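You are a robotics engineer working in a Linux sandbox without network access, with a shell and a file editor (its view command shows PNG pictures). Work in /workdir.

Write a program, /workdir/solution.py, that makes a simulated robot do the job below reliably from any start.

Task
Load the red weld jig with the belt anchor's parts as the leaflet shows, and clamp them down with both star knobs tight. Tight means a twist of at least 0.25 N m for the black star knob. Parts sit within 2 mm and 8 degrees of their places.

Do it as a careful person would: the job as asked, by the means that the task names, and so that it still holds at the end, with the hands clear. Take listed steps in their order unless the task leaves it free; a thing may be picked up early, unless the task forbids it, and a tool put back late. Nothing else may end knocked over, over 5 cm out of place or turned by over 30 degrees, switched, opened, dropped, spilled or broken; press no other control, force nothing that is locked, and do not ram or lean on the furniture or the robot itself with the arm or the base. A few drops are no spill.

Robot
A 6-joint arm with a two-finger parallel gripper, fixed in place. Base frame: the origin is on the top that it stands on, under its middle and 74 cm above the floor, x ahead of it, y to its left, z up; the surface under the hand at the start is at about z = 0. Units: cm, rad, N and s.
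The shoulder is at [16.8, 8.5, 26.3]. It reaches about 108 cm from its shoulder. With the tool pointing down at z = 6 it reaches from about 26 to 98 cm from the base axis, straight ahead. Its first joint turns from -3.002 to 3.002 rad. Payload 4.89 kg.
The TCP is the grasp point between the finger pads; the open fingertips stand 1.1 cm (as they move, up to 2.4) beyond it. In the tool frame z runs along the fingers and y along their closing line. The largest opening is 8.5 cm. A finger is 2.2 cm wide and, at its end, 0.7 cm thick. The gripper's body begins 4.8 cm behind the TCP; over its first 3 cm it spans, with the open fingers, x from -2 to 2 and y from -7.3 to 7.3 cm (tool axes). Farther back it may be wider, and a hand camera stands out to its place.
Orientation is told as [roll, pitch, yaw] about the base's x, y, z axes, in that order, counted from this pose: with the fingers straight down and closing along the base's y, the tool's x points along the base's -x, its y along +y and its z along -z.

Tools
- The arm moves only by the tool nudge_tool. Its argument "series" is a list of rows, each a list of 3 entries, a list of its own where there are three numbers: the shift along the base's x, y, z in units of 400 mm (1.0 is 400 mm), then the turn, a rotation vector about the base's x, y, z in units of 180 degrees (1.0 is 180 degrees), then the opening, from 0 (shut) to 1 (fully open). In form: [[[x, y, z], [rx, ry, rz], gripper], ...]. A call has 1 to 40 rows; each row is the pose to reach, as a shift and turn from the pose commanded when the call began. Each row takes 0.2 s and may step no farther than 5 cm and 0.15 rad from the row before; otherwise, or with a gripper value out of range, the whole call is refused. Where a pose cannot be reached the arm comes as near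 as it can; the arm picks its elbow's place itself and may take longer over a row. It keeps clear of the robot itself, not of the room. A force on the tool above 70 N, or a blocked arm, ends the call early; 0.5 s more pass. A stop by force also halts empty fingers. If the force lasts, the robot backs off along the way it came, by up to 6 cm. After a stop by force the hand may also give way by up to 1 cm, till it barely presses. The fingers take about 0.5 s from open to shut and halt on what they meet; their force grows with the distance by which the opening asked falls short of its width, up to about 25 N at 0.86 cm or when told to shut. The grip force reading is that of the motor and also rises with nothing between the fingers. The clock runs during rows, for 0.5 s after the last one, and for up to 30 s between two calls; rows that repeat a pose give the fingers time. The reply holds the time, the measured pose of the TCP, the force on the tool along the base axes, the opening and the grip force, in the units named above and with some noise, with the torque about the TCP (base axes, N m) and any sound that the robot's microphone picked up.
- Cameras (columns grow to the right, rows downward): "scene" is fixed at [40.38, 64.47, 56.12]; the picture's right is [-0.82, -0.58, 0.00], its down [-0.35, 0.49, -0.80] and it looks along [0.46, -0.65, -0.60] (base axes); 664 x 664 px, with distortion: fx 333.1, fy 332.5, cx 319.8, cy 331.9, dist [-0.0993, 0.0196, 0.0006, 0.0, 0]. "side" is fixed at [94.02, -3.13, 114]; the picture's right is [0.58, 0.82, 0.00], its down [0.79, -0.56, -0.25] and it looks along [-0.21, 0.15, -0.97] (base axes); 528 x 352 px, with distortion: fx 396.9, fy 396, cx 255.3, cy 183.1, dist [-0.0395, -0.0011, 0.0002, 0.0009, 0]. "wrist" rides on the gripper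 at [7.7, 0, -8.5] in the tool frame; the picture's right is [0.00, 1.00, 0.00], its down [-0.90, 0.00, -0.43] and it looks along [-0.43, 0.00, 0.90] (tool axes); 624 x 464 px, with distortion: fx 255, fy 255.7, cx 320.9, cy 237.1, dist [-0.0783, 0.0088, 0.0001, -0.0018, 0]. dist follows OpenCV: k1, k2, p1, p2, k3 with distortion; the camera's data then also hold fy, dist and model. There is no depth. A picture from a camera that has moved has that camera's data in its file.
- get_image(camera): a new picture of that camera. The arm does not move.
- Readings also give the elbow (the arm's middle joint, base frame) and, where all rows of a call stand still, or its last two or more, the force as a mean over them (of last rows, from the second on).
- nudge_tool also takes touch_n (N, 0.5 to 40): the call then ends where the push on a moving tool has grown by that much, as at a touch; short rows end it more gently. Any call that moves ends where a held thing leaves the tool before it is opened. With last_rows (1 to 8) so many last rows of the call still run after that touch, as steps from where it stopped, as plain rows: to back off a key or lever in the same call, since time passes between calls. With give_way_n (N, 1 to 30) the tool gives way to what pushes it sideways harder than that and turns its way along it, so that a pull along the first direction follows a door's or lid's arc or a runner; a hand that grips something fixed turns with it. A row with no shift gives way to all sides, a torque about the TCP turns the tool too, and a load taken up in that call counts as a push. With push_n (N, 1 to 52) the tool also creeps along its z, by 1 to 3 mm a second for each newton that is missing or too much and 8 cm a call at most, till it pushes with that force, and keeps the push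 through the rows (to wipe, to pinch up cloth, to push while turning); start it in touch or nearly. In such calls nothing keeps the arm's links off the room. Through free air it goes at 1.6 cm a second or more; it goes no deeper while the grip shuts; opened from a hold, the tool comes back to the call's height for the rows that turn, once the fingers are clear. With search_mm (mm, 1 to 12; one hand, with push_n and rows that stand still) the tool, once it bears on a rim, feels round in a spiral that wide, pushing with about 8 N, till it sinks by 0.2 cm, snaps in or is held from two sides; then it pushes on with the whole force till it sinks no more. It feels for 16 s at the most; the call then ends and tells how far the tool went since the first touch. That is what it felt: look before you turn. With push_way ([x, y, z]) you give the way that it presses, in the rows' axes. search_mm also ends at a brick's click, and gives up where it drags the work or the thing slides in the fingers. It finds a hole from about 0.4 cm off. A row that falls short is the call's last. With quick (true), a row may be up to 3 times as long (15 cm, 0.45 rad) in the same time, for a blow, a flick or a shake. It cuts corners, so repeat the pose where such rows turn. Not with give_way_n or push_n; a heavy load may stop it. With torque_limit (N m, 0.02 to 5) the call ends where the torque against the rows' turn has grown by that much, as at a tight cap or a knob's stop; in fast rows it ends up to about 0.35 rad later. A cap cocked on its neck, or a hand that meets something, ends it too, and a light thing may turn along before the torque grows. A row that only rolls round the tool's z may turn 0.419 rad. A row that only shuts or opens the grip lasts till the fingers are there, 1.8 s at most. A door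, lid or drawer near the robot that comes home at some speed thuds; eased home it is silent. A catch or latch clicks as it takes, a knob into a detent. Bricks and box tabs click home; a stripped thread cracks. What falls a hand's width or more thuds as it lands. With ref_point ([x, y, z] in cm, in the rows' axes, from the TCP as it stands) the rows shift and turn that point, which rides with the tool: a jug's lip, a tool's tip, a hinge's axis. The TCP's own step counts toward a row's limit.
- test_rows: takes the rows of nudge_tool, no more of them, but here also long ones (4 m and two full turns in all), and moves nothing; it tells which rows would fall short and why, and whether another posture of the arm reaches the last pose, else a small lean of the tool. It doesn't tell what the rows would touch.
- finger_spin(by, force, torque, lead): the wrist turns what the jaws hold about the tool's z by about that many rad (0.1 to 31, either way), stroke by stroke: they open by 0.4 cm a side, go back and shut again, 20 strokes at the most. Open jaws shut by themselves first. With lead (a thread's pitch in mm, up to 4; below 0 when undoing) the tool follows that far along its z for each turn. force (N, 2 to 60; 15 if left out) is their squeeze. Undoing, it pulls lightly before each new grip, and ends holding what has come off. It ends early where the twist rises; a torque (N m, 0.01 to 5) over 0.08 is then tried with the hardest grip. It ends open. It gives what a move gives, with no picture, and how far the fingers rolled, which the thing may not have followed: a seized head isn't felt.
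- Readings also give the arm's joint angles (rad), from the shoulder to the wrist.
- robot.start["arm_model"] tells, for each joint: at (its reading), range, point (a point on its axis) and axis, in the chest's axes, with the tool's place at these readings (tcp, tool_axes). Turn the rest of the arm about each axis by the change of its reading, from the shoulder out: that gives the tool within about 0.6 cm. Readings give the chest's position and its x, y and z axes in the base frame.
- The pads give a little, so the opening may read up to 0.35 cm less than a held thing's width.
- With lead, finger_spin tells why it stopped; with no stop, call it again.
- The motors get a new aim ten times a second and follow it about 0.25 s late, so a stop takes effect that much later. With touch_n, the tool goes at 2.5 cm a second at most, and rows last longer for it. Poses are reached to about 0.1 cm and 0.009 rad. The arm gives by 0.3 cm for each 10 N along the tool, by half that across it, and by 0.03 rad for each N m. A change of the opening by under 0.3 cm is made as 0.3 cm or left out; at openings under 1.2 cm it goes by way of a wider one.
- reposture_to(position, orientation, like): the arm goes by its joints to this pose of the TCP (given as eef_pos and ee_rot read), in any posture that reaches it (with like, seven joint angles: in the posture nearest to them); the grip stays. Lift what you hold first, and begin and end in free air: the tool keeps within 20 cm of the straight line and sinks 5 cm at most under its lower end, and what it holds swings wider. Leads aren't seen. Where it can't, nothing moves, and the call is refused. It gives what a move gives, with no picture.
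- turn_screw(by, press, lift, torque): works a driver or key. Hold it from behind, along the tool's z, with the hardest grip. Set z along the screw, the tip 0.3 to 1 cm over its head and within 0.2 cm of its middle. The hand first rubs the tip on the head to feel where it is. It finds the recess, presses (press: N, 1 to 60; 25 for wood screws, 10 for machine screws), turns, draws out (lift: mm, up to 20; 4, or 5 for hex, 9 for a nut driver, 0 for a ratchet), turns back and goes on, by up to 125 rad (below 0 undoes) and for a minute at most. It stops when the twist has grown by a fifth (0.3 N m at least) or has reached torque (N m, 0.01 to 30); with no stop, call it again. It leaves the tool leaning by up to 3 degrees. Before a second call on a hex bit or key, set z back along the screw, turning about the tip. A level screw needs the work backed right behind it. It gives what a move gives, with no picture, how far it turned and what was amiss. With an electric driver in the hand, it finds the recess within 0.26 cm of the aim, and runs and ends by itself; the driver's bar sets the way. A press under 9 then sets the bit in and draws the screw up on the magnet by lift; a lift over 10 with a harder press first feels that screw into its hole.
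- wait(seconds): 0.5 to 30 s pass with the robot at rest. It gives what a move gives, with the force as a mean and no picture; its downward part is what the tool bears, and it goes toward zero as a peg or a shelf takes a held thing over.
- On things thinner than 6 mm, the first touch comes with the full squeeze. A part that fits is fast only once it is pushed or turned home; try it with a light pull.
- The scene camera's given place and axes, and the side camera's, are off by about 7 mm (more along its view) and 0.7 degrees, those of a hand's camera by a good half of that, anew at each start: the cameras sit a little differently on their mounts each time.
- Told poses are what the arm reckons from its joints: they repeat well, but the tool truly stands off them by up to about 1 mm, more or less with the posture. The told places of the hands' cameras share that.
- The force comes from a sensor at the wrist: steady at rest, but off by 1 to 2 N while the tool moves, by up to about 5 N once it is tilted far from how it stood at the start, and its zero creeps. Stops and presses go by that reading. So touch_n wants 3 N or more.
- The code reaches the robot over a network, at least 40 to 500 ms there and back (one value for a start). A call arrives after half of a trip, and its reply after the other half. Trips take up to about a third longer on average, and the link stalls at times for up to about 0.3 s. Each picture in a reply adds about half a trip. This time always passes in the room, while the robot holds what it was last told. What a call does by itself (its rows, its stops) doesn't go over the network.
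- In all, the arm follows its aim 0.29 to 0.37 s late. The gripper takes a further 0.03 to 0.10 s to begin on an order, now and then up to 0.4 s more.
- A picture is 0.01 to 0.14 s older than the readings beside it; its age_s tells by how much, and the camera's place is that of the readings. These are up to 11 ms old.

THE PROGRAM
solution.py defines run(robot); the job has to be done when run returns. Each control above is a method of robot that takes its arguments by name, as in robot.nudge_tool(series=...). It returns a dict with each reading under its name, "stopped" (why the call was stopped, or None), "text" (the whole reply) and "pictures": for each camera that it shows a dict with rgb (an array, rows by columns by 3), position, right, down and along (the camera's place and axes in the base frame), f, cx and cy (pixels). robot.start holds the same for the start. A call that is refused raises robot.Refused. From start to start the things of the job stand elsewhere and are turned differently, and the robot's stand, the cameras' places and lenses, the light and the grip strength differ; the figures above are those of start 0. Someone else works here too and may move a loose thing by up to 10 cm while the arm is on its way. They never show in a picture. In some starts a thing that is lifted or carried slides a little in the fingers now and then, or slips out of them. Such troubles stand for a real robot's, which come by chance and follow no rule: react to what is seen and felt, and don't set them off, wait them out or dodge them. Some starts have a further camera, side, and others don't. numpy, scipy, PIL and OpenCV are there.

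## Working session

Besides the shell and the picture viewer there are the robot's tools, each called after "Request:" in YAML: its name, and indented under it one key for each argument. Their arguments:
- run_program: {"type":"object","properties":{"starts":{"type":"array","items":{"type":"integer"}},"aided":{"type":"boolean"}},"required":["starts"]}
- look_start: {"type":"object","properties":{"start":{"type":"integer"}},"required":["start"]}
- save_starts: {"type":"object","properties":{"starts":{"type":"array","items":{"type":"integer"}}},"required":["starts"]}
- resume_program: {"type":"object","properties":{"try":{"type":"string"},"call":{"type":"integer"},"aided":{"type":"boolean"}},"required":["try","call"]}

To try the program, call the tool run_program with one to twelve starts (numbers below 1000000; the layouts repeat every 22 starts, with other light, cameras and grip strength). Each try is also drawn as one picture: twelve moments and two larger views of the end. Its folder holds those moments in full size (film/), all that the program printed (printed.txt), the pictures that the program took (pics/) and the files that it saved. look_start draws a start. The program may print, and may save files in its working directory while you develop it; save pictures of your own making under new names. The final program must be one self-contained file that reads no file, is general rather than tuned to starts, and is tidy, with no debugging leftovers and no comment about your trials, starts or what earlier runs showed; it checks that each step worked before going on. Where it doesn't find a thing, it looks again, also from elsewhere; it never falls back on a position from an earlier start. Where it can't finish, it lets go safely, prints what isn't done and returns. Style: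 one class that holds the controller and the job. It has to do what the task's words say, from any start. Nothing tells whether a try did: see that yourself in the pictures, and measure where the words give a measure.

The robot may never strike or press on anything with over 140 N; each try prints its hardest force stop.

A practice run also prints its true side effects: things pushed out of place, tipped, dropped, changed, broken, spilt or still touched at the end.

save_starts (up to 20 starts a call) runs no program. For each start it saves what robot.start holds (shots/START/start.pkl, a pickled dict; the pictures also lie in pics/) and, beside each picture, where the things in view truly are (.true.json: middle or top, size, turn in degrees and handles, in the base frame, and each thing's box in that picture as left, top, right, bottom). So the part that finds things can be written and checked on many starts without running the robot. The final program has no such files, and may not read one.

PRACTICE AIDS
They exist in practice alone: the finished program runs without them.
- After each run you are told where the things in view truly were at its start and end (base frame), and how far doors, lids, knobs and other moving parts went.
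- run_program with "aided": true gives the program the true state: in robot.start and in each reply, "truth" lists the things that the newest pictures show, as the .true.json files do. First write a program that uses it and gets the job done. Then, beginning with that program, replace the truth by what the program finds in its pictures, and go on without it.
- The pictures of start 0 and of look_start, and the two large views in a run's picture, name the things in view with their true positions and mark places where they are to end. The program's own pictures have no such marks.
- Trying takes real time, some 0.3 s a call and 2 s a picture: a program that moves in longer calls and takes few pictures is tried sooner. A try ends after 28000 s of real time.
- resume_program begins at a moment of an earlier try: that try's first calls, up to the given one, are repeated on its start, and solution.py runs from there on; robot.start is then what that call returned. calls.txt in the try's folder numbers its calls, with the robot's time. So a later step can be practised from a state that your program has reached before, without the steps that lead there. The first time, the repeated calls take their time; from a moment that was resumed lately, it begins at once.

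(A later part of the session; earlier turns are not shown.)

View /workdir/runs/035_start54/film.png

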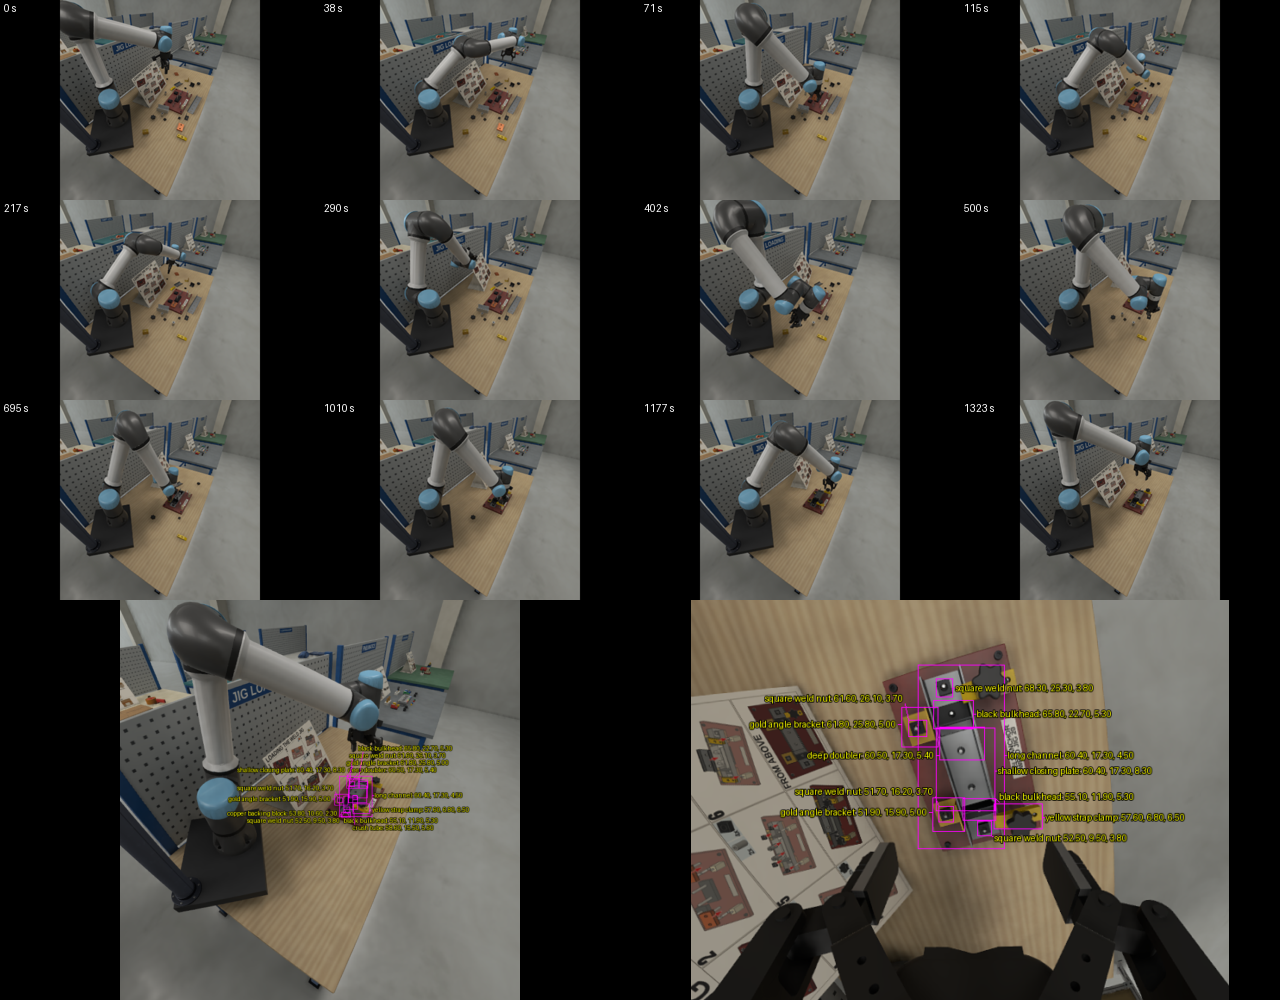

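```bash
cd /workdir; grep -n "leaflet in jig" runs/035_*/log.txt | cut -c1-200; grep -n "did not close" -B7 runs/035_start54/log.txt runs/035_start64/log.txt | cut -c1-330; grep -n "SHORT\|LEANT" runs/035_*/log.txt | cut -c1-250
```

```text
runs/035_start44/log.txt:60:[97 t228 r307]   leaflet in jig [-5.83 15.98  0.  ] [0.  0.  0.2] vs expected [-0.04 -0.15  0.  ] [ 0.   0.  -0.2]
runs/035_start44/log.txt:63:[106 t262 r350]   leaflet in jig [-1.43 22.09  0.  ] [  0.    0.  -10.9] vs expected [0.17 0.22 0.  ] [0.  0.  0.2]
runs/035_start44/log.txt:271:[370 t1211 r1442]   leaflet in jig [-1.46 22.08  0.  ] [  0.    0.  -10.9] vs expected [-0.02 -0.02  0.  ] [ 0.  0. -0.]
runs/035_start44/log.txt:274:[379 t1237 r1465]   leaflet in jig [-6.13 16.05  0.  ] [0.  0.  0.3] vs expected [-0.44  0.15  0.  ] [ 0.   0.  -0.1]
runs/035_start54/log.txt:24:[56 t136 r171]   leaflet in jig [-1.86 19.92  0.  ] [0.  0.  5.7] vs expected [-0.02 -0.37  0.  ] [0.  0.  0.2]
runs/035_start54/log.txt:34:[74 t194 r260]   leaflet in jig [-1.72 19.98  0.  ] [0.  0.  5.6] vs expected [0.14 0.05 0.  ] [ 0.   0.  -0.1]
runs/035_start54/log.txt:44:[92 t252 r339]   leaflet in jig [-1.83 20.01  0.  ] [0.  0.  5.6] vs expected [-0.11  0.04  0.  ] [0.  0.  0.1]
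runs/035_start54/log.txt:48:[102 t301 r402]   leaflet in jig [29.6  23.06  0.  ] [ 0.   0.  17.4] vs expected [-0.66  0.3   0.  ] [0.  0.  0.2]
runs/035_start54/log.txt:298:[419 t1284 r1543]   leaflet in jig [30.31 23.21  0.  ] [ 0.   0.  17.4] vs expected [ 0.72 -0.07  0.  ] [0.  0.  0.1]
runs/035_start54/log.txt:302:[429 t1319 r1582]   leaflet in jig [-2.58 20.12  0.  ] [0.  0.  5.7] vs expected [-0.74  0.19  0.  ] [0.  0.  0.2]
runs/035_start63/log.txt:15:[39 t94 r121]   leaflet in jig [-8.4  12.57  0.  ] [ 0.   0.  10.3] vs expected [ 0.28 -0.19  0.  ] [ 0.   0.  -0.1]
runs/035_start63/log.txt:18:[48 t132 r167]   leaflet in jig [-0.24 21.7   0.  ] [  0.    0.  -12.9] vs expected [0.21 0.38 0.  ] [ 0.   0.  -0.2]
runs/035_start63/log.txt:281:[392 t1255 r1520]   leaflet in jig [-0.29 21.69  0.  ] [  0.    0.  -12.9] vs expected [-0.05 -0.02  0.  ] [ 0.  0. -0.]
runs/035_start63/log.txt:284:[401 t1282 r1547]   leaflet in jig [-8.62 12.64  0.  ] [0.  0.  9.8] vs expected [-0.35  0.23  0.  ] [ 0.   0.  -0.4]
runs/035_start64/log.txt:102:[147 t409 r533]   leaflet in jig [-8.23 17.73  0.  ] [0.  0.  2.4] vs expected [ 0.12 -0.23  0.  ] [0. 0. 0.]
runs/035_start64/log.txt:105:[156 t444 r581]   leaflet in jig [-4.17 23.9   0.  ] [  0.    0.  -20.4] vs expected [-0.06  0.16  0.  ] [ 0.   0.  -0.1]
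runs/035_start64/log.txt:291:[408 t1400 r1675]   leaflet in jig [-4.2 23.9  0. ] [  0.    0.  -20.5] vs expected [-0.03 -0.01  0.  ] [ 0.  0. -0.]
runs/035_start64/log.txt:294:[417 t1427 r1699]   leaflet in jig [-7.93 17.82  0.  ] [0.  0.  2.2] vs expected [0.32 0.21 0.  ] [ 0.   0.  -0.2]
runs/035_start54/log.txt-110-[174 t461 r610]   jig [ 0.06  0.02 -0.03] [ 0.  0. -0.]
runs/035_start54/log.txt-111-[174 t461 r610]   seat doubler [0.03 0.03 0.05] yaw -0.2 sup 0.71
runs/035_start54/log.txt-112-[174 t461 r610] LOAD 6 bulkhead
runs/035_start54/log.txt-113-[174 t461 r610]  pick bulkhead [59.72 -4.57] lean 0 w 0.2 skew 0.0 gap 2.0 cost 0.1 lee 13.2 direct
runs/035_start54/log.txt-114-[176 t467 r618]   seen bulkhead ('0.69', array([ 0., -0.]), np.float64(-0.0))
runs/035_start54/log.txt-115-[178 t469 r622]   guarded end F [-0.3, 0.5, 0.4] gap 2.07
runs/035_start54/log.txt-116-[180 t475 r626]   reopen from gap 0.0
runs/035_start54/log.txt:117:[183 t478 r630]  SETBACK Setback('the fingers did not close on the bulkhead')
--
runs/035_start64/log.txt-172-[248 t693 r895]   jig [0.01 0.05 0.04] [0. 0. 0.]
runs/035_start64/log.txt-173-[248 t693 r895]   seat nut [-0.03 -0.01 -0.02] yaw -0.3 sup 0.90
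runs/035_start64/log.txt-174-[248 t693 r895] LOAD 11 nut
runs/035_start64/log.txt-175-[248 t693 r896]  pick nut [33.67 -6.03] lean 9 w 1.9 skew 0.0 gap 3.7 cost 1.5 lee 13.9 direct
runs/035_start64/log.txt-176-[250 t698 r902]   seen nut ('0.71', array([ 0.01, -0.01]), np.float64(-5.0))
runs/035_start64/log.txt-177-[252 t701 r906]   guarded end F [-0.2, -1.0, -0.2] gap 3.64
runs/035_start64/log.txt-178-[254 t708 r907]   reopen from gap 0.0
runs/035_start64/log.txt:179:[257 t712 r912]  SETBACK Setback('the fingers did not close on the nut')
```

Request:
run_program:
  starts: [43,45,46,47,48,49,50,51,52,53,57,58]

```text
start 43: the program ran to its end; ended at 1197 s after 354 calls; force stops 0; side effects: none; picture: runs/036_start43/film.png
truly, at the start (base frame, cm): long channel middle [45.4, -53.1, 1.4], turned 95.0 degrees; deep doubler middle [19.7, -73.5, 2.1], turned -64.0 degrees; shallow closing plate middle [21.0, -31.5, 0.8], turned 76.0 degrees; copper backing block middle [46.5, -94.0, 0.7], turned -126.0 degrees; black bulkhead middle [23.7, -88.2, 2.0], turned 7.0 degrees; gold angle bracket middle [27.1, -95.6, 2.0], turned 155.0 degrees; crush tube middle [42.9, -76.0, 2.0], turned -40.0 degrees; square weld nut middle [52.9, -60.8, 0.5], turned -154.0 degrees; square weld nut middle [16.5, -88.3, 0.5], turned -79.0 degrees; yellow strap clamp middle [50.7, -72.7, 0.7], turned 30.0 degrees; copper backing block middle [36.1, -35.8, 0.7], turned -146.0 degrees; black bulkhead middle [43.8, -14.6, 2.0], turned -87.0 degrees; gold angle bracket middle [30.8, -10.9, 2.0], turned -80.0 degrees; crush tube middle [14.9, -23.2, 2.0], turned -59.0 degrees; square weld nut middle [10.0, -22.7, 0.5], turned 59.0 degrees; square weld nut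 middle [41.1, -22.1, 0.5], turned -31.0 degrees
truly, at the end (base frame, cm): long channel middle [30.5, -55.0, 4.5], turned -90.0 degrees; deep doubler middle [30.6, -55.0, 5.4], turned -90.0 degrees; shallow closing plate middle [30.5, -55.0, 8.3], turned -90.0 degrees; copper backing block middle [30.5, -45.6, 2.3], turned 90.0 degrees; black bulkhead middle [30.6, -47.4, 5.3], turned -180.0 degrees; gold angle bracket middle [25.5, -48.0, 5.0], turned -90.0 degrees; crush tube middle [30.5, -57.6, 5.6], turned 47.0 degrees; square weld nut middle [30.4, -43.8, 3.8], turned 0.0 degrees; square weld nut middle [25.1, -62.0, 3.7], turned 90.0 degrees; yellow strap clamp middle [35.9, -64.4, 6.5], turned 90.0 degrees; copper backing block middle [30.5, -64.4, 2.3], turned 90.0 degrees; black bulkhead middle [30.5, -62.6, 5.3], turned 0.0 degrees; gold angle bracket middle [25.5, -62.0, 5.0], turned -90.0 degrees; crush tube middle [30.5, -52.4, 5.6], turned -153.0 degrees; square weld nut middle [25.0, -48.0, 3.7], turned 90.0 degrees; square weld nut middle [30.5, -66.2, 3.8], turned -180.0 degrees

start 45: the program ran to its end; ended at 1099 s after 349 calls; force stops 0; side effects: none; picture: runs/036_start45/film.png
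truly, at the start (base frame, cm): long channel middle [63.4, 1.5, 1.4], turned 40.0 degrees; deep doubler middle [21.4, 7.0, 2.1], turned -25.0 degrees; shallow closing plate middle [62.9, 45.1, 0.7], turned -97.0 degrees; copper backing block middle [31.0, 12.4, 0.7], turned -119.0 degrees; black bulkhead middle [50.0, -12.3, 2.0], turned -117.0 degrees; gold angle bracket middle [31.1, -3.1, 2.0], turned -13.0 degrees; crush tube middle [19.0, -4.6, 2.0], turned -116.0 degrees; square weld nut middle [33.1, -12.6, 0.5], turned 132.0 degrees; square weld nut middle [45.5, -23.0, 0.5], turned -168.0 degrees; yellow strap clamp middle [22.7, -19.6, 0.7], turned -176.0 degrees; copper backing block middle [69.2, 36.5, 0.7], turned 57.0 degrees; black bulkhead middle [43.1, 24.9, 2.0], turned 44.0 degrees; gold angle bracket middle [79.8, 36.4, 2.0], turned 168.0 degrees; crush tube middle [78.0, 22.8, 2.0], turned -153.0 degrees; square weld nut middle [71.0, 23.4, 0.5], turned -104.0 degrees; square weld nut middle [49.7, 35.3, 0.5], turned -108.0 degrees
truly, at the end (base frame, cm): long channel middle [49.9, 13.8, 4.5], turned 45.0 degrees; deep doubler middle [49.9, 13.8, 5.5], turned 45.0 degrees; shallow closing plate middle [49.9, 13.8, 8.3], turned 45.0 degrees; copper backing block middle [56.5, 20.5, 2.3], turned -135.0 degrees; black bulkhead middle [44.5, 8.4, 5.3], turned -45.0 degrees; gold angle bracket middle [51.2, 22.3, 5.0], turned -134.0 degrees; crush tube middle [51.7, 15.6, 5.6], turned -152.0 degrees; square weld nut middle [51.0, 22.6, 3.7], turned 135.0 degrees; square weld nut middle [41.1, 12.7, 3.7], turned -135.0 degrees; yellow strap clamp middle [60.4, 16.6, 6.5], turned 45.0 degrees; copper backing block middle [43.2, 7.2, 2.3],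 turned -135.0 degrees; black bulkhead middle [55.3, 19.2, 5.3], turned 135.0 degrees; gold angle bracket middle [41.3, 12.4, 5.0], turned -135.0 degrees; crush tube middle [48.0, 12.0, 5.6], turned -113.0 degrees; square weld nut middle [57.8, 21.8, 3.8], turned -45.0 degrees; square weld nut middle [41.9, 5.9, 3.8], turned 45.0 degrees

start 46: the program ran to its end; ended at 280 s after 108 calls; force stops 0; side effects: jig channel is still touched; picture: runs/036_start46/film.png
truly, at the start (base frame, cm): long channel middle [76.1, -17.6, 1.4], turned 132.0 degrees; deep doubler middle [76.3, -48.8, 2.1], turned -105.0 degrees; shallow closing plate middle [26.0, -13.8, 0.8], turned -82.0 degrees; copper backing block middle [96.3, -38.3, 0.7], turned -111.0 degrees; black bulkhead middle [82.1, -62.7, 2.0], turned -28.0 degrees; gold angle bracket middle [99.6, -47.3, 2.0], turned 30.0 degrees; crush tube middle [57.9, -40.0, 2.0], turned 1.0 degrees; square weld nut middle [86.9, -52.7, 0.5], turned 145.0 degrees; square weld nut middle [67.1, -46.9, 0.5], turned -139.0 degrees; yellow strap clamp middle [85.2, -37.0, 0.7], turned -8.0 degrees; copper backing block middle [51.6, -0.5, 0.7], turned -143.0 degrees; black bulkhead middle [41.4, -16.8, 2.0], turned -113.0 degrees; gold angle bracket middle [33.9, -2.3, 2.0], turned -77.0 degrees; crush tube middle [40.6, -6.8, 2.0], turned -8.0 degrees; square weld nut middle [54.5, -36.5, 0.5], turned -150.0 degrees; square weld nut middle [44.9, -10.2, 0.5], turned 52.0 degrees
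truly, at the end (base frame, cm): long channel middle [66.4, -30.5, 12.1], turned -45.0 degrees; deep doubler middle [76.3, -48.8, 2.1], turned -105.0 degrees; shallow closing plate middle [26.0, -13.8, 0.8], turned -82.0 degrees; copper backing block middle [53.8, -17.7, 2.3], turned 135.0 degrees; black bulkhead middle [82.1, -62.7, 2.0], turned -28.0 degrees; gold angle bracket middle [99.6, -47.3, 2.0], turned 30.0 degrees; crush tube middle [57.9, -40.0, 2.0], turned 1.0 degrees; square weld nut middle [86.9, -52.7, 0.5], turned 145.0 degrees; square weld nut middle [67.1, -46.9, 0.5], turned -139.0 degrees; yellow strap clamp middle [85.2, -37.0, 0.7], turned -8.0 degrees; copper backing block middle [67.1, -31.1, 2.3], turned 135.0 degrees; black bulkhead middle [41.4, -16.8, 2.0], turned -113.0 degrees; gold angle bracket middle [33.9, -2.3, 2.0], turned -77.0 degrees; crush tube middle [40.6, -6.8, 2.0], turned -8.0 degrees; square weld nut middle [54.5, -36.5, 0.5], turned -150.0 degrees; square weld nut middle [44.9, -10.2, 0.5], turned 52.0 degrees
Stopped, as there is no free spot on the bench. Not loaded: channel, bracket, bracket, doubler, bulkhead, bulkhead, tube, tube, nut, nut, nut, nut, plate, strap, strap, knob, knob
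Not cleared up, as there is no free spot on the bench.

start 47: the program ran to its end; ended at 1048 s after 339 calls; force stops 0; side effects: none; picture: runs/036_start47/film.png
truly, at the start (base frame, cm): long channel middle [77.4, 14.5, 1.4], turned -133.0 degrees; deep doubler middle [47.6, -2.8, 2.1], turned -18.0 degrees; shallow closing plate middle [70.9, 39.9, 0.7], turned 147.0 degrees; copper backing block middle [40.1, 8.2, 0.7], turned -86.0 degrees; black bulkhead middle [45.3, 19.6, 2.0], turned -155.0 degrees; gold angle bracket middle [29.1, 8.8, 2.0], turned -64.0 degrees; crush tube middle [55.0, 31.5, 2.0], turned -161.0 degrees; square weld nut middle [36.1, -4.2, 0.4], turned 62.0 degrees; square weld nut middle [46.4, 12.7, 0.4], turned -33.0 degrees; yellow strap clamp middle [57.2, -11.8, 0.7], turned -141.0 degrees; copper backing block middle [84.2, 40.8, 0.7], turned 133.0 degrees; black bulkhead middle [96.0, 32.6, 2.0], turned -17.0 degrees; gold angle bracket middle [93.5, 42.4, 2.0], turned -60.0 degrees; crush tube middle [82.2, 7.7, 2.0], turned 69.0 degrees; square weld nut middle [102.3, 42.1, 0.4], turned 55.0 degrees; square weld nut middle [59.8, 34.7, 0.4], turned 55.0 degrees
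truly, at the end (base frame, cm): long channel middle [64.0, 20.9, 4.4], turned -135.0 degrees; deep doubler middle [64.0, 20.8, 5.4], turned 45.0 degrees; shallow closing plate middle [64.0, 20.8, 8.3], turned 45.0 degrees; copper backing block middle [57.3, 14.2, 2.3], turned 45.0 degrees; black bulkhead middle [58.6, 15.5, 5.3], turned -45.0 degrees; gold angle bracket middle [55.5, 19.5, 5.0], turned -135.0 degrees; crush tube middle [62.2, 19.0, 5.5], turned -111.0 degrees; square weld nut middle [55.3, 19.7, 3.7], turned 45.0 degrees; square weld nut middle [71.9, 28.8, 3.8], turned 45.0 degrees; yellow strap clamp middle [61.2, 10.4, 6.5], turned 45.0 degrees; copper backing block middle [70.6, 27.5, 2.3], turned 45.0 degrees; black bulkhead middle [69.4, 26.2, 5.3], turned 135.0 degrees; gold angle bracket middle [65.5, 29.4, 5.0], turned -135.0 degrees; crush tube middle [65.9, 22.7, 5.5], turned 113.0 degrees; square weld nut middle [65.2, 29.6, 3.7], turned 45.0 degrees; square weld nut middle [56.1, 13.0, 3.8], turned 45.0 degrees

start 48: the program ran to its end; ended at 1242 s after 391 calls; force stops 0; side effects: none; picture: runs/036_start48/film.png
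truly, at the start (base frame, cm): long channel middle [74.1, -16.4, 1.4], turned 138.0 degrees; deep doubler middle [99.7, -45.7, 2.1], turned 94.0 degrees; shallow closing plate middle [24.5, -21.6, 0.8], turned 38.0 degrees; copper backing block middle [93.1, -33.0, 0.7], turned 31.0 degrees; black bulkhead middle [72.6, -47.1, 2.0], turned -120.0 degrees; gold angle bracket middle [79.8, -54.8, 2.0], turned -49.0 degrees; crush tube middle [77.3, -9.7, 2.0], turned -5.0 degrees; square weld nut middle [68.6, -43.5, 0.5], turned -98.0 degrees; square weld nut middle [73.4, -59.7, 0.5], turned -141.0 degrees; yellow strap clamp middle [80.8, -38.3, 0.7], turned -116.0 degrees; copper backing block middle [54.7, 8.1, 0.7], turned -47.0 degrees; black bulkhead middle [44.8, -3.0, 2.0], turned 148.0 degrees; gold angle bracket middle [39.3, -10.4, 2.0], turned -141.0 degrees; crush tube middle [36.4, 11.0, 2.0], turned 150.0 degrees; square weld nut middle [29.4, -4.7, 0.5], turned 25.0 degrees; square weld nut middle [42.6, -16.6, 0.5], turned -88.0 degrees
truly, at the end (base frame, cm): long channel middle [60.5, -24.3, 4.5], turned -45.0 degrees; deep doubler middle [60.5, -24.3, 5.5], turned -45.0 degrees; shallow closing plate middle [60.5, -24.3, 8.3], turned -45.0 degrees; copper backing block middle [53.8, -17.7, 2.3], turned -46.0 degrees; black bulkhead middle [55.2, -19.0, 5.3], turned -135.0 degrees; gold angle bracket middle [52.0, -22.9, 5.0], turned -45.0 degrees; crush tube middle [58.6, -22.6, 5.6], turned 122.0 degrees; square weld nut middle [61.5, -33.2, 3.7], turned -45.0 degrees; square weld nut middle [51.6, -23.3, 3.7], turned -45.0 degrees; yellow strap clamp middle [70.9, -27.2, 6.5], turned 135.0 degrees; copper backing block middle [67.1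, -31.0, 2.3], turned 135.0 degrees; black bulkhead middle [65.9, -29.7, 5.3], turned 45.0 degrees; gold angle bracket middle [61.8, -32.9, 5.0], turned -45.0 degrees; crush tube middle [62.3, -26.2, 5.6], turned -81.0 degrees; square weld nut middle [52.5, -16.5, 3.8], turned 135.0 degrees; square weld nut middle [68.3, -32.3, 3.8], turned 135.0 degrees

start 49: the program ran to its end; ended at 1175 s after 379 calls; force stops 0; side effects: none; picture: runs/036_start49/film.png
truly, at the start (base frame, cm): long channel middle [75.9, -15.8, 1.4], turned 132.0 degrees; deep doubler middle [73.4, -45.6, 2.1], turned -91.0 degrees; shallow closing plate middle [39.3, -15.6, 0.8], turned 29.0 degrees; copper backing block middle [90.9, -33.8, 0.7], turned 127.0 degrees; black bulkhead middle [69.5, -61.2, 2.0], turned -22.0 degrees; gold angle bracket middle [86.7, -40.4, 2.0], turned 112.0 degrees; crush tube middle [91.7, -50.5, 2.0], turned 33.0 degrees; square weld nut middle [80.6, -30.6, 0.5], turned 167.0 degrees; square weld nut middle [81.8, -35.2, 0.5], turned -35.0 degrees; yellow strap clamp middle [101.1, -44.2, 0.7], turned 113.0 degrees; copper backing block middle [31.5, -10.9, 0.7], turned 46.0 degrees; black bulkhead middle [38.5, 4.0, 2.0], turned 168.0 degrees; gold angle bracket middle [44.0, -27.1, 2.0], turned -106.0 degrees; crush tube middle [47.1, 2.1, 2.0], turned 160.0 degrees; square weld nut middle [41.6, 17.7, 0.5], turned -93.0 degrees; square weld nut middle [52.3, 12.2, 0.5], turned -27.0 degrees
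truly, at the end (base frame, cm): long channel middle [60.5, -24.3, 4.5], turned -45.0 degrees; deep doubler middle [60.5, -24.3, 5.5], turned 135.0 degrees; shallow closing plate middle [60.5, -24.3, 8.4], turned -45.0 degrees; copper backing block middle [67.1, -31.0, 2.3], turned -45.0 degrees; black bulkhead middle [55.1, -19.0, 5.3], turned -135.0 degrees; gold angle bracket middle [61.9, -32.8, 5.0], turned -45.0 degrees; crush tube middle [58.6, -22.6, 5.6], turned 141.0 degrees; square weld nut middle [61.6, -33.2, 3.7], turned -135.0 degrees; square weld nut middle [52.6, -16.5, 3.8], turned 45.0 degrees; yellow strap clamp middle [57.7, -14.0, 6.5], turned 135.0 degrees; copper backing block middle [53.8, -17.7, 2.3], turned 135.0 degrees; black bulkhead middle [65.9, -29.7, 5.3], turned 45.0 degrees; gold angle bracket middle [52.0, -23.0, 5.0], turned -45.0 degrees; crush tube middle [62.3, -26.2, 5.6], turned -68.0 degrees; square weld nut middle [68.4, -32.3, 3.8], turned 45.0 degrees; square weld nut middle [51.7, -23.3, 3.7], turned 45.0 degrees

start 50: the program ran to its end; ended at 1187 s after 372 calls; force stops 0; side effects: none; picture: runs/036_start50/film.png
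truly, at the start (base frame, cm): long channel middle [73.7, 8.0, 1.4], turned 43.0 degrees; deep doubler middle [40.5, 5.9, 2.1], turned 30.0 degrees; shallow closing plate middle [73.1, 52.5, 0.7], turned -139.0 degrees; copper backing block middle [59.5, -7.8, 0.7], turned -25.0 degrees; black bulkhead middle [46.3, -6.0, 2.0], turned 6.0 degrees; gold angle bracket middle [54.6, 2.5, 2.0], turned -30.0 degrees; crush tube middle [56.9, 32.4, 2.0], turned 80.0 degrees; square weld nut middle [32.9, -0.6, 0.4], turned -54.0 degrees; square weld nut middle [35.6, -6.1, 0.4], turned 77.0 degrees; yellow strap clamp middle [36.4, -15.8, 0.7], turned -3.0 degrees; copper backing block middle [68.0, 40.2, 0.7], turned 34.0 degrees; black bulkhead middle [86.1, 33.1, 2.0], turned 129.0 degrees; gold angle bracket middle [82.5, 50.8, 2.0], turned -32.0 degrees; crush tube middle [101.0, 38.2, 2.0], turned -34.0 degrees; square weld nut middle [84.4, 44.5, 0.4], turned 91.0 degrees; square weld nut middle [80.5, 61.3, 0.4], turned -58.0 degrees
truly, at the end (base frame, cm): long channel middle [64.0, 20.8, 4.4], turned 45.0 degrees; deep doubler middle [64.1, 20.8, 5.4], turned 45.0 degrees; shallow closing plate middle [64.1, 20.8, 8.3], turned -135.0 degrees; copper backing block middle [57.4, 14.2, 2.3], turned 45.0 degrees; black bulkhead middle [69.4, 26.1, 5.3], turned 135.0 degrees; gold angle bracket middle [55.6, 19.4, 5.0], turned -135.0 degrees; crush tube middle [62.2, 18.9, 5.5], turned 125.0 degrees; square weld nut middle [55.3, 19.6, 3.7], turned 135.0 degrees; square weld nut middle [72.0, 28.7, 3.8], turned 46.0 degrees; yellow strap clamp middle [61.2, 10.3, 6.5], turned 45.0 degrees; copper backing block middle [70.7, 27.5, 2.3], turned 45.0 degrees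; black bulkhead middle [58.7, 15.4, 5.3], turned -45.0 degrees; gold angle bracket middle [65.5, 29.3, 5.0], turned -135.0 degrees; crush tube middle [65.9, 22.6, 5.5], turned -81.0 degrees; square weld nut middle [56.1, 12.8, 3.8], turned 135.0 degrees; square weld nut middle [65.1, 29.5, 3.7], turned -45.0 degrees

start 51: the program ran to its end; ended at 1065 s after 347 calls; force stops 0; side effects: none; picture: runs/036_start51/film.png
truly, at the start (base frame, cm): long channel middle [67.6, 13.7, 1.4], turned 42.0 degrees; deep doubler middle [23.0, -0.9, 2.1], turned 148.0 degrees; shallow closing plate middle [60.5, 65.8, 0.8], turned 36.0 degrees; copper backing block middle [30.1, -10.4, 0.7], turned -139.0 degrees; black bulkhead middle [43.1, -12.6, 2.0], turned -40.0 degrees; gold angle bracket middle [34.5, -0.2, 2.0], turned -25.0 degrees; crush tube middle [51.9, 3.3, 2.0], turned -179.0 degrees; square weld nut middle [36.8, 18.4, 0.5], turned -69.0 degrees; square weld nut middle [47.2, -3.3, 0.5], turned -135.0 degrees; yellow strap clamp middle [45.4, 8.4, 0.7], turned 48.0 degrees; copper backing block middle [72.7, 43.3, 0.7], turned -2.0 degrees; black bulkhead middle [87.2, 31.4, 2.0], turned -47.0 degrees; gold angle bracket middle [82.6, 38.4, 2.0], turned 125.0 degrees; crush tube middle [62.5, 56.2, 2.0], turned 132.0 degrees; square weld nut middle [80.6, 26.5, 0.5], turned 104.0 degrees; square weld nut middle [70.5, 25.2, 0.5], turned -51.0 degrees
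truly, at the end (base frame, cm): long channel middle [56.9, 27.9, 4.5], turned 45.0 degrees; deep doubler middle [56.9, 27.9, 5.5], turned -135.0 degrees; shallow closing plate middle [56.9, 27.8, 8.4], turned 45.0 degrees; copper backing block middle [63.5, 34.6, 2.3], turned -135.0 degrees; black bulkhead middle [51.6, 22.5, 5.3], turned -45.0 degrees; gold angle bracket middle [58.3, 36.4, 5.0], turned -135.0 degrees; crush tube middle [55.1, 26.1, 5.6], turned -130.0 degrees; square weld nut middle [64.9, 35.9, 3.8], turned -45.0 degrees; square weld nut middle [49.1, 20.0, 3.8], turned -134.0 degrees; yellow strap clamp middle [54.2, 17.4, 6.5], turned 45.0 degrees; copper backing block middle [50.3, 21.2, 2.3], turned -135.0 degrees; black bulkhead middle [62.4, 33.2, 5.3], turned 135.0 degrees; gold angle bracket middle [48.4, 26.5, 5.0], turned -135.0 degrees; crush tube middle [58.8, 29.8, 5.6], turned -172.0 degrees; square weld nut middle [48.2, 26.8, 3.7], turned 135.0 degrees; square weld nut middle [58.1, 36.7, 3.7], turned -45.0 degrees

start 52: the program ran to its end; ended at 1240 s after 396 calls; force stops 0; side effects: none; picture: runs/036_start52/film.png
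truly, at the start (base frame, cm): long channel middle [47.7, -55.9, 1.4], turned 87.0 degrees; deep doubler middle [18.2, -77.0, 2.1], turned -146.0 degrees; shallow closing plate middle [24.8, -32.9, 0.8], turned 90.0 degrees; copper backing block middle [18.1, -97.1, 0.7], turned 152.0 degrees; black bulkhead middle [26.7, -94.8, 2.0], turned 69.0 degrees; gold angle bracket middle [37.1, -79.3, 2.0], turned 88.0 degrees; crush tube middle [38.8, -86.6, 2.0], turned 39.0 degrees; square weld nut middle [17.1, -63.8, 0.5], turned 32.0 degrees; square weld nut middle [41.7, -58.4, 0.5], turned 76.0 degrees; yellow strap clamp middle [35.1, -98.0, 0.7], turned 120.0 degrees; copper backing block middle [32.4, -31.8, 0.7], turned 58.0 degrees; black bulkhead middle [26.3, -20.7, 2.0], turned 49.0 degrees; gold angle bracket middle [39.7, -13.3, 2.0], turned -20.0 degrees; crush tube middle [15.1, -36.1, 2.0], turned -68.0 degrees; square weld nut middle [19.4, -41.6, 0.5], turned -22.0 degrees; square weld nut middle [32.2, -11.5, 0.5], turned 171.0 degrees
truly, at the end (base frame, cm): long channel middle [30.5, -55.0, 4.5], turned -90.0 degrees; deep doubler middle [30.6, -55.0, 5.4], turned 89.0 degrees; shallow closing plate middle [30.6, -55.0, 8.3], turned 90.0 degrees; copper backing block middle [30.5, -45.6, 2.3], turned 90.0 degrees; black bulkhead middle [30.6, -62.6, 5.3], turned 0.0 degrees; gold angle bracket middle [25.5, -62.0, 5.0], turned -90.0 degrees; crush tube middle [30.6, -52.4, 5.6], turned 128.0 degrees; square weld nut middle [25.1, -62.0, 3.7], turned 90.0 degrees; square weld nut middle [25.1, -48.0, 3.7], turned 180.0 degrees; yellow strap clamp middle [36.0, -45.6, 6.5], turned 90.0 degrees; copper backing block middle [30.5, -64.4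, 2.3], turned -91.0 degrees; black bulkhead middle [30.6, -47.4, 5.3], turned -180.0 degrees; gold angle bracket middle [25.5, -48.0, 5.0], turned -90.0 degrees; crush tube middle [30.5, -57.6, 5.6], turned 24.0 degrees; square weld nut middle [30.5, -66.2, 3.8], turned 180.0 degrees; square weld nut middle [30.5, -43.7, 3.8], turned -180.0 degrees

start 53: the program ran to its end; ended at 1158 s after 385 calls; force stops 0; side effects: none; picture: runs/036_start53/film.png
truly, at the start (base frame, cm): long channel middle [64.2, -42.2, 1.4], turned 7.0 degrees; deep doubler middle [37.9, -14.7, 2.1], turned -17.0 degrees; shallow closing plate middle [86.0, -19.2, 0.8], turned -106.0 degrees; copper backing block middle [20.9, -16.0, 0.7], turned -132.0 degrees; black bulkhead middle [40.8, -31.9, 2.0], turned -147.0 degrees; gold angle bracket middle [33.2, -26.7, 2.0], turned 42.0 degrees; crush tube middle [44.9, -44.8, 2.0], turned -168.0 degrees; square weld nut middle [47.6, -12.7, 0.5], turned -15.0 degrees; square weld nut middle [22.5, -23.7, 0.5], turned -112.0 degrees; yellow strap clamp middle [22.5, -37.2, 0.7], turned -172.0 degrees; copper backing block middle [61.1, -12.4, 0.7], turned -3.0 degrees; black bulkhead middle [93.4, -37.5, 2.0], turned -22.0 degrees; gold angle bracket middle [100.3, -21.6, 2.0], turned -53.0 degrees; crush tube middle [70.8, -11.6, 2.0], turned -20.0 degrees; square weld nut middle [90.1, -46.9, 0.5], turned 157.0 degrees; square weld nut middle [92.6, -22.3, 0.5], turned 61.0 degrees
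truly, at the end (base frame, cm): long channel middle [60.0, -25.5, 4.5], turned 0.0 degrees; deep doubler middle [60.0, -25.6, 5.5], turned 180.0 degrees; shallow closing plate middle [60.0, -25.5, 8.4], turned -180.0 degrees; copper backing block middle [69.4, -25.5, 2.3], turned 180.0 degrees; black bulkhead middle [52.4, -25.5, 5.3], turned -90.0 degrees; gold angle bracket middle [53.0, -20.5, 5.0], turned 180.0 degrees; crush tube middle [57.4, -25.5, 5.6], turned -168.0 degrees; square weld nut middle [71.2, -25.5, 3.8], turned 90.0 degrees; square weld nut middle [53.0, -20.1, 3.7], turned 0.0 degrees; yellow strap clamp middle [50.6, -30.9, 6.5], turned 0.0 degrees; copper backing block middle [50.6, -25.5, 2.3], turned 0.0 degrees; black bulkhead middle [67.6, -25.5, 5.3], turned 90.0 degrees; gold angle bracket middle [67.0, -20.5, 5.0], turned -180.0 degrees; crush tube middle [62.6, -25.5, 5.6], turned -22.0 degrees; square weld nut middle [67.0, -20.2, 3.7], turned 90.0 degrees; square weld nut middle [48.8, -25.5, 3.8], turned 0.0 degrees

start 57: the program ran to its end; ended at 1064 s after 349 calls; force stops 0; side effects: none; picture: runs/036_start57/film.png
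truly, at the start (base frame, cm): long channel middle [61.9, 3.6, 1.4], turned -173.0 degrees; deep doubler middle [98.2, 0.3, 2.1], turned 161.0 degrees; shallow closing plate middle [28.9, -10.9, 0.8], turned -88.0 degrees; copper backing block middle [94.8, -16.7, 0.7], turned -93.0 degrees; black bulkhead middle [103.0, -18.8, 2.0], turned 134.0 degrees; gold angle bracket middle [93.0, -35.1, 2.0], turned 144.0 degrees; crush tube middle [89.6, -24.4, 2.0], turned 54.0 degrees; square weld nut middle [80.9, -17.4, 0.5], turned -141.0 degrees; square weld nut middle [87.6, -16.8, 0.5], turned -161.0 degrees; yellow strap clamp middle [84.7, -5.9, 0.7], turned 148.0 degrees; copper backing block middle [37.0, -7.9, 0.7], turned -29.0 degrees; black bulkhead middle [20.6, -7.7, 2.0], turned 34.0 degrees; gold angle bracket middle [16.9, -30.6, 2.0], turned -35.0 degrees; crush tube middle [37.8, -24.4, 2.0], turned -45.0 degrees; square weld nut middle [43.4, 2.3, 0.5], turned 121.0 degrees; square weld nut middle [26.7, -18.7, 0.5], turned 6.0 degrees
truly, at the end (base frame, cm): long channel middle [60.0, -14.5, 4.4], turned 180.0 degrees; deep doubler middle [60.0, -14.5, 5.4], turned 0.0 degrees; shallow closing plate middle [60.0, -14.5, 8.3], turned 0.0 degrees; copper backing block middle [50.6, -14.6, 2.3], turned 0.0 degrees; black bulkhead middle [67.6, -14.5, 5.3], turned 90.0 degrees; gold angle bracket middle [53.0, -19.6, 5.0], turned 0.0 degrees; crush tube middle [62.6, -14.5, 5.6], turned 56.0 degrees; square weld nut middle [71.2, -14.5, 3.8], turned -180.0 degrees; square weld nut middle [48.8, -14.5, 3.8], turned -180.0 degrees; yellow strap clamp middle [69.4, -9.0, 6.5], turned 180.0 degrees; copper backing block middle [69.4, -14.5, 2.3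], turned 0.0 degrees; black bulkhead middle [52.4, -14.4, 5.3], turned -90.0 degrees; gold angle bracket middle [67.0, -19.6, 5.0], turned 0.0 degrees; crush tube middle [57.4, -14.5, 5.6], turned -45.0 degrees; square weld nut middle [67.0, -19.9, 3.7], turned 90.0 degrees; square weld nut middle [53.0, -19.9, 3.7], turned 0.0 degrees

start 58: the program ran to its end; ended at 1044 s after 338 calls; force stops 0; side effects: none; picture: runs/036_start58/film.png
truly, at the start (base frame, cm): long channel middle [64.5, 2.4, 1.4], turned -178.0 degrees; deep doubler middle [88.5, -25.7, 2.1], turned 163.0 degrees; shallow closing plate middle [25.9, -1.6, 0.8], turned -172.0 degrees; copper backing block middle [81.9, -13.5, 0.7], turned 134.0 degrees; black bulkhead middle [92.2, -15.7, 2.0], turned 86.0 degrees; gold angle bracket middle [102.5, -33.3, 2.0], turned 118.0 degrees; crush tube middle [101.5, -0.7, 2.0], turned -52.0 degrees; square weld nut middle [78.4, -21.2, 0.5], turned -142.0 degrees; square weld nut middle [73.6, -27.0, 0.5], turned 154.0 degrees; yellow strap clamp middle [97.1, -6.3, 0.7], turned -66.0 degrees; copper backing block middle [35.3, -13.1, 0.7], turned -143.0 degrees; black bulkhead middle [38.0, -24.0, 2.0], turned 23.0 degrees; gold angle bracket middle [36.7, -33.5, 2.0], turned 102.0 degrees; crush tube middle [58.5, -3.3, 2.0], turned 5.0 degrees; square weld nut middle [26.7, -10.5, 0.5], turned -58.0 degrees; square weld nut middle [26.2, -16.0, 0.5], turned -61.0 degrees
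truly, at the end (base frame, cm): long channel middle [60.0, -14.5, 4.5], turned 180.0 degrees; deep doubler middle [60.0, -14.5, 5.4], turned 0.0 degrees; shallow closing plate middle [60.0, -14.5, 8.3], turned 180.0 degrees; copper backing block middle [50.6, -14.5, 2.3], turned -180.0 degrees; black bulkhead middle [67.6, -14.4, 5.3], turned 90.0 degrees; gold angle bracket middle [53.0, -19.5, 5.0], turned 0.0 degrees; crush tube middle [57.4, -14.5, 5.6], turned -113.0 degrees; square weld nut middle [48.8, -14.5, 3.8], turned 90.0 degrees; square weld nut middle [71.2, -14.5, 3.8], turned 0.0 degrees; yellow strap clamp middle [50.7, -9.1, 6.5], turned -180.0 degrees; copper backing block middle [69.4, -14.5, 2.3], turned -180.0 degrees; black bulkhead middle [52.4, -14.5, 5.3], turned -90.0 degrees; gold angle bracket middle [67.0, -19.6, 5.0], turned 0.0 degrees; crush tube middle [62.6, -14.5, 5.6], turned -8.0 degrees; square weld nut middle [53.0, -19.9, 3.7], turned -90.0 degrees; square weld nut middle [67.0, -19.9, 3.7], turned -90.0 degrees
```

```bash
cd /workdir/dev; grep -n "LOAD 2" -A200 ../runs/036_start46/log.txt | cut -c1-260 | head -70
```

```text
26:[51 t133 r180] LOAD 2 channel
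27-[51 t133 r180]  pick channel [ 75.99 -17.56] lean 0 w 5.6 skew 0.0 gap 7.4 cost 0.0 lee 21.6 direct
28-[53 t138 r186]   seen channel ('0.73', array([0.01, 0.  ]), np.float64(0.0))
29-[55 t140 r191]   guarded end F [-0.2, -0.2, 0.9] gap 7.43
30-[58 t150 r199]  picked gap 5.6 F [0.1, -0.1, -5.0]
31-[60 t157 r212]   hold channel sup 0.47 d [ 0.82  0.02 -0.01] [ 0.1  4.1 -0.1] gap 5.6
32-[62 t160 r217]   hold channel sup 0.48 d [-0.01 -0.    0.  ] [ 0.   0.1 -0. ] gap 5.6
33-[62 t160 r217]   jig [ 0.    0.01 -0.02] [ 0.   0.  -0.1]
34-[64 t162 r221]   ! nudge_tool eef_pos: [60.77, -24.88, 11.66] ft_force: [-0.4, 0.1, -4.2] ft_torque: [0.3, 0.24, 0.0] finger_gap: 5.6 finger_force: 42.0 stopped in row 10: TOUCH
35-[65 t165 r225]   ! nudge_tool eef_pos: [60.75, -24.9, 11.66] ft_force: [0.2, -0.1, -3.9] ft_torque: [0.33, 0.33, 0.0] finger_gap: 5.6 finger_force: 41.4 stopped in row 10: TOUCH
36-[66 t168 r229]   ! nudge_tool eef_pos: [60.88, -24.83, 11.66] ft_force: [0.0, 0.1, -4.3] ft_torque: [0.28, 0.26, 0.0] finger_gap: 5.6 finger_force: 41.2 stopped in row 10: TOUCH
37-[67 t171 r231]   ! nudge_tool eef_pos: [60.69, -24.97, 11.66] ft_force: [0.0, -0.1, -4.4] ft_torque: [0.31, 0.3, -0.01] finger_gap: 5.6 finger_force: 41.4 stopped in row 10: TOUCH
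38-[68 t174 r234]   ! nudge_tool eef_pos: [60.94, -24.71, 11.66] ft_force: [0.3, 0.0, -4.4] ft_torque: [0.3, 0.29, 0.0] finger_gap: 5.6 finger_force: 41.0 stopped in row 10: TOUCH
39-[69 t176 r237]   ! nudge_tool eef_pos: [60.65, -25.13, 11.66] ft_force: [0.2, 0.0, -4.3] ft_torque: [0.31, 0.33, -0.01] finger_gap: 5.6 finger_force: 41.6 stopped in row 9: TOUCH
40-[70 t179 r241]   ! nudge_tool eef_pos: [60.79, -25.02, 11.65] ft_force: [0.3, -0.2, -4.4] ft_torque: [0.33, 0.35, 0.0] finger_gap: 5.6 finger_force: 41.8 stopped in row 10: TOUCH
41-[71 t182 r245]   ! nudge_tool eef_pos: [60.75, -24.76, 11.68] ft_force: [0.2, 0.5, -3.9] ft_torque: [0.27, 0.33, -0.02] finger_gap: 5.6 finger_force: 41.4 stopped in row 10: TOUCH
42-[72 t185 r247]   ! nudge_tool eef_pos: [60.94, -24.91, 11.67] ft_force: [0.0, 0.3, -4.1] ft_torque: [0.25, 0.26, 0.0] finger_gap: 5.6 finger_force: 41.4 stopped in row 10: TOUCH
43-[73 t187 r250]   ! nudge_tool eef_pos: [60.67, -24.9, 11.67] ft_force: [0.7, -0.3, -4.0] ft_torque: [0.29, 0.35, -0.01] finger_gap: 5.6 finger_force: 41.9 stopped in row 10: TOUCH
44-[74 t190 r254]   ! nudge_tool eef_pos: [60.96, -25.06, 11.67] ft_force: [0.3, 0.0, -4.0] ft_torque: [0.27, 0.3, 0.0] finger_gap: 5.6 finger_force: 41.9 stopped in row 10: TOUCH
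45-[75 t193 r257]   ! nudge_tool eef_pos: [60.57, -24.75, 11.66] ft_force: [0.5, 0.3, -4.4] ft_torque: [0.26, 0.35, -0.01] finger_gap: 5.6 finger_force: 41.8 stopped in row 10: TOUCH
46-[76 t196 r260]   ! nudge_tool eef_pos: [60.75, -25.1, 11.69] ft_force: [0.4, 0.3, -4.4] ft_torque: [0.22, 0.32, -0.01] finger_gap: 5.6 finger_force: 40.6 stopped in row 10: TOUCH
47-[77 t198 r263]   ! nudge_tool eef_pos: [60.85, -24.66, 11.67] ft_force: [0.5, 0.1, -4.2] ft_torque: [0.3, 0.35, 0.0] finger_gap: 5.6 finger_force: 40.9 stopped in row 9: TOUCH
48-[78 t201 r267]   ! nudge_tool eef_pos: [61.08, -24.85, 11.68] ft_force: [0.3, 0.0, -4.1] ft_torque: [0.24, 0.25, 0.0] finger_gap: 5.6 finger_force: 41.5 stopped in row 10: TOUCH
49-[79 t204 r270]   ! nudge_tool eef_pos: [60.65, -25.02, 11.68] ft_force: [0.9, -0.4, -1.9] ft_torque: [0.22, 0.26, 0.0] finger_gap: 5.6 finger_force: 41.3 stopped in row 9: TOUCH
50-[80 t207 r273]   ! nudge_tool eef_pos: [60.91, -25.16, 11.67] ft_force: [0.9, -0.8, -2.2] ft_torque: [0.26, 0.26, 0.0] finger_gap: 5.6 finger_force: 41.7 stopped in row 9: TOUCH
51-[81 t209 r276]   ! nudge_tool eef_pos: [60.8, -24.68, 11.7] ft_force: [0.4, 0.0, -3.8] ft_torque: [0.29, 0.32, 0.0] finger_gap: 5.6 finger_force: 41.3 stopped in row 10: TOUCH
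52-[82 t212 r280]   ! nudge_tool eef_pos: [61.05, -25.02, 11.69] ft_force: [0.2, 0.6, -4.5] ft_torque: [0.21, 0.34, -0.01] finger_gap: 5.6 finger_force: 41.3 stopped in row 8: TOUCH
53-[83 t215 r282]   ! nudge_tool eef_pos: [60.54, -24.84, 11.66] ft_force: [0.5, 0.0, -3.9] ft_torque: [0.3, 0.35, 0.0] finger_gap: 5.6 finger_force: 40.9 stopped in row 10: TOUCH
54-[83 t217 r282]   lower False calls 20 left 5.92 aside [0.19 0.15]
55-[86 t221 r290]   hold channel sup 0.43 d [-0.01 -0.    0.  ] [0.  0.1 0.1] gap 5.6
56-[86 t221 r290]   jig [-0.   -0.01 -0.01] [ 0.   0.  -0.1]
57-[88 t224 r297]   ! nudge_tool eef_pos: [60.83, -24.83, 11.66] ft_force: [-0.1, 0.2, -3.5] ft_torque: [0.29, 0.32, 0.0] finger_gap: 5.6 finger_force: 41.7 stopped in row 12: TOUCH
58-[89 t227 r300]   ! nudge_tool eef_pos: [60.86, -24.82, 11.66] ft_force: [-0.3, 0.2, -2.6] ft_torque: [0.31, 0.29, 0.0] finger_gap: 5.6 finger_force: 41.6 stopped in row 10: TOUCH
59-[90 t230 r302]   ! nudge_tool eef_pos: [60.95, -24.76, 11.69] ft_force: [0.2, 0.2, -4.8] ft_torque: [0.27, 0.34, -0.02] finger_gap: 5.6 finger_force: 41.4 stopped in row 9: TOUCH
60-[91 t232 r305]   ! nudge_tool eef_pos: [60.77, -24.97, 11.68] ft_force: [-0.2, 0.3, -4.7] ft_torque: [0.27, 0.28, 0.0] finger_gap: 5.6 finger_force: 41.5 stopped in row 10: TOUCH
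61-[92 t235 r308]   ! nudge_tool eef_pos: [61.01, -24.69, 11.68] ft_force: [0.0, 0.2, -4.7] ft_torque: [0.26, 0.28, -0.01] finger_gap: 5.6 finger_force: 41.5 stopped in row 9: TOUCH
62-[93 t237 r311]   ! nudge_tool eef_pos: [60.64, -25.03, 11.65] ft_force: [-0.3, 0.2, -4.1] ft_torque: [0.26, 0.28, 0.0] finger_gap: 5.6 finger_force: 40.9 stopped in row 10: TOUCH
63-[94 t240 r313]   ! nudge_tool eef_pos: [60.9, -24.92, 11.68] ft_force: [0.1, 0.2, -4.5] ft_torque: [0.28, 0.29, -0.01] finger_gap: 5.6 finger_force: 41.6 stopped in row 9: TOUCH
64-[95 t243 r316]   ! nudge_tool eef_pos: [60.81, -24.71, 11.66] ft_force: [0.2, 0.2, -4.4] ft_torque: [0.26, 0.3, -0.01] finger_gap: 5.6 finger_force: 41.7 stopped in row 10: TOUCH
65-[96 t246 r319]   ! nudge_tool eef_pos: [61.0, -24.84, 11.66] ft_force: [0.1, 0.2, -4.6] ft_torque: [0.28, 0.29, -0.01] finger_gap: 5.6 finger_force: 41.3 stopped in row 10: TOUCH
66-[97 t248 r321]   ! nudge_tool eef_pos: [60.69, -24.83, 11.67] ft_force: [0.2, 0.3, -4.2] ft_torque: [0.27, 0.32, 0.0] finger_gap: 5.6 finger_force: 41.3 stopped in row 10: TOUCH
67-[98 t251 r325]   ! nudge_tool eef_pos: [61.06, -25.03, 11.69] ft_force: [-0.1, 0.3, -4.5] ft_torque: [0.25, 0.28, -0.02] finger_gap: 5.6 finger_force: 40.8 stopped in row 9: TOUCH
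68-[99 t254 r328]   ! nudge_tool eef_pos: [60.64, -24.66, 11.69] ft_force: [-0.2, -0.2, -4.1] ft_torque: [0.34, 0.26, 0.0] finger_gap: 5.6 finger_force: 41.5 stopped in row 10: TOUCH
69-[100 t256 r330]   ! nudge_tool eef_pos: [60.74, -25.04, 11.69] ft_force: [0.1, 0.4, -4.4] ft_torque: [0.25, 0.31, -0.01] finger_gap: 5.6 finger_force: 42.0 stopped in row 10: TOUCH
70-[101 t259 r333]   ! nudge_tool eef_pos: [60.86, -24.6, 11.66] ft_force: [-0.1, 0.3, -4.2] ft_torque: [0.28, 0.28, -0.01] finger_gap: 5.6 finger_force: 41.4 stopped in row 10: TOUCH
71-[102 t262 r336]   ! nudge_tool eef_pos: [61.06, -24.75, 11.68] ft_force: [-0.2, 0.3, -4.0] ft_torque: [0.28, 0.27, -0.01] finger_gap: 5.6 finger_force: 41.2 stopped in row 10: TOUCH
72-[103 t265 r340]   ! nudge_tool eef_pos: [60.61, -24.92, 11.7] ft_force: [0.7, 0.2, -4.1] ft_torque: [0.24, 0.34, -0.01] finger_gap: 5.6 finger_force: 41.4 stopped in row 10: TOUCH
73-[104 t268 r343]   ! nudge_tool eef_pos: [60.96, -25.13, 11.65] ft_force: [0.0, 0.2, -4.4] ft_torque: [0.27, 0.3, 0.0] finger_gap: 5.6 finger_force: 41.7 stopped in row 10: TOUCH
74-[105 t270 r345]   ! nudge_tool eef_pos: [60.8, -24.56, 11.68] ft_force: [-0.2, 0.4, -4.5] ft_torque: [0.25, 0.27, 0.0] finger_gap: 5.6 finger_force: 40.8 stopped in row 9: TOUCH
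75-[106 t273 r347]   ! nudge_tool eef_pos: [61.13, -24.92, 11.68] ft_force: [0.5, -0.2, -1.9] ft_torque: [0.24, 0.25, 0.0] finger_gap: 5.6 finger_force: 41.1 stopped in row 10: TOUCH
76-[107 t276 r350]   ! nudge_tool eef_pos: [60.62, -24.8, 11.7] ft_force: [-0.1, 0.1, -3.9] ft_torque: [0.29, 0.28, 0.0] finger_gap: 5.6 finger_force: 41.4 stopped in row 10: TOUCH
77-[107 t279 r350]   lower False calls 20 left 5.94 aside [0.15 0.1 ]
78-[108 t280 r352]  park
79-[108 t280 r352]  TROUBLE Trouble('there is no free spot on the bench')
80-[108 t280 r352]  park
81-[108 t280 r352]  TROUBLE Trouble('there is no free spot on the bench')
82-[108 t280 r352] END
```

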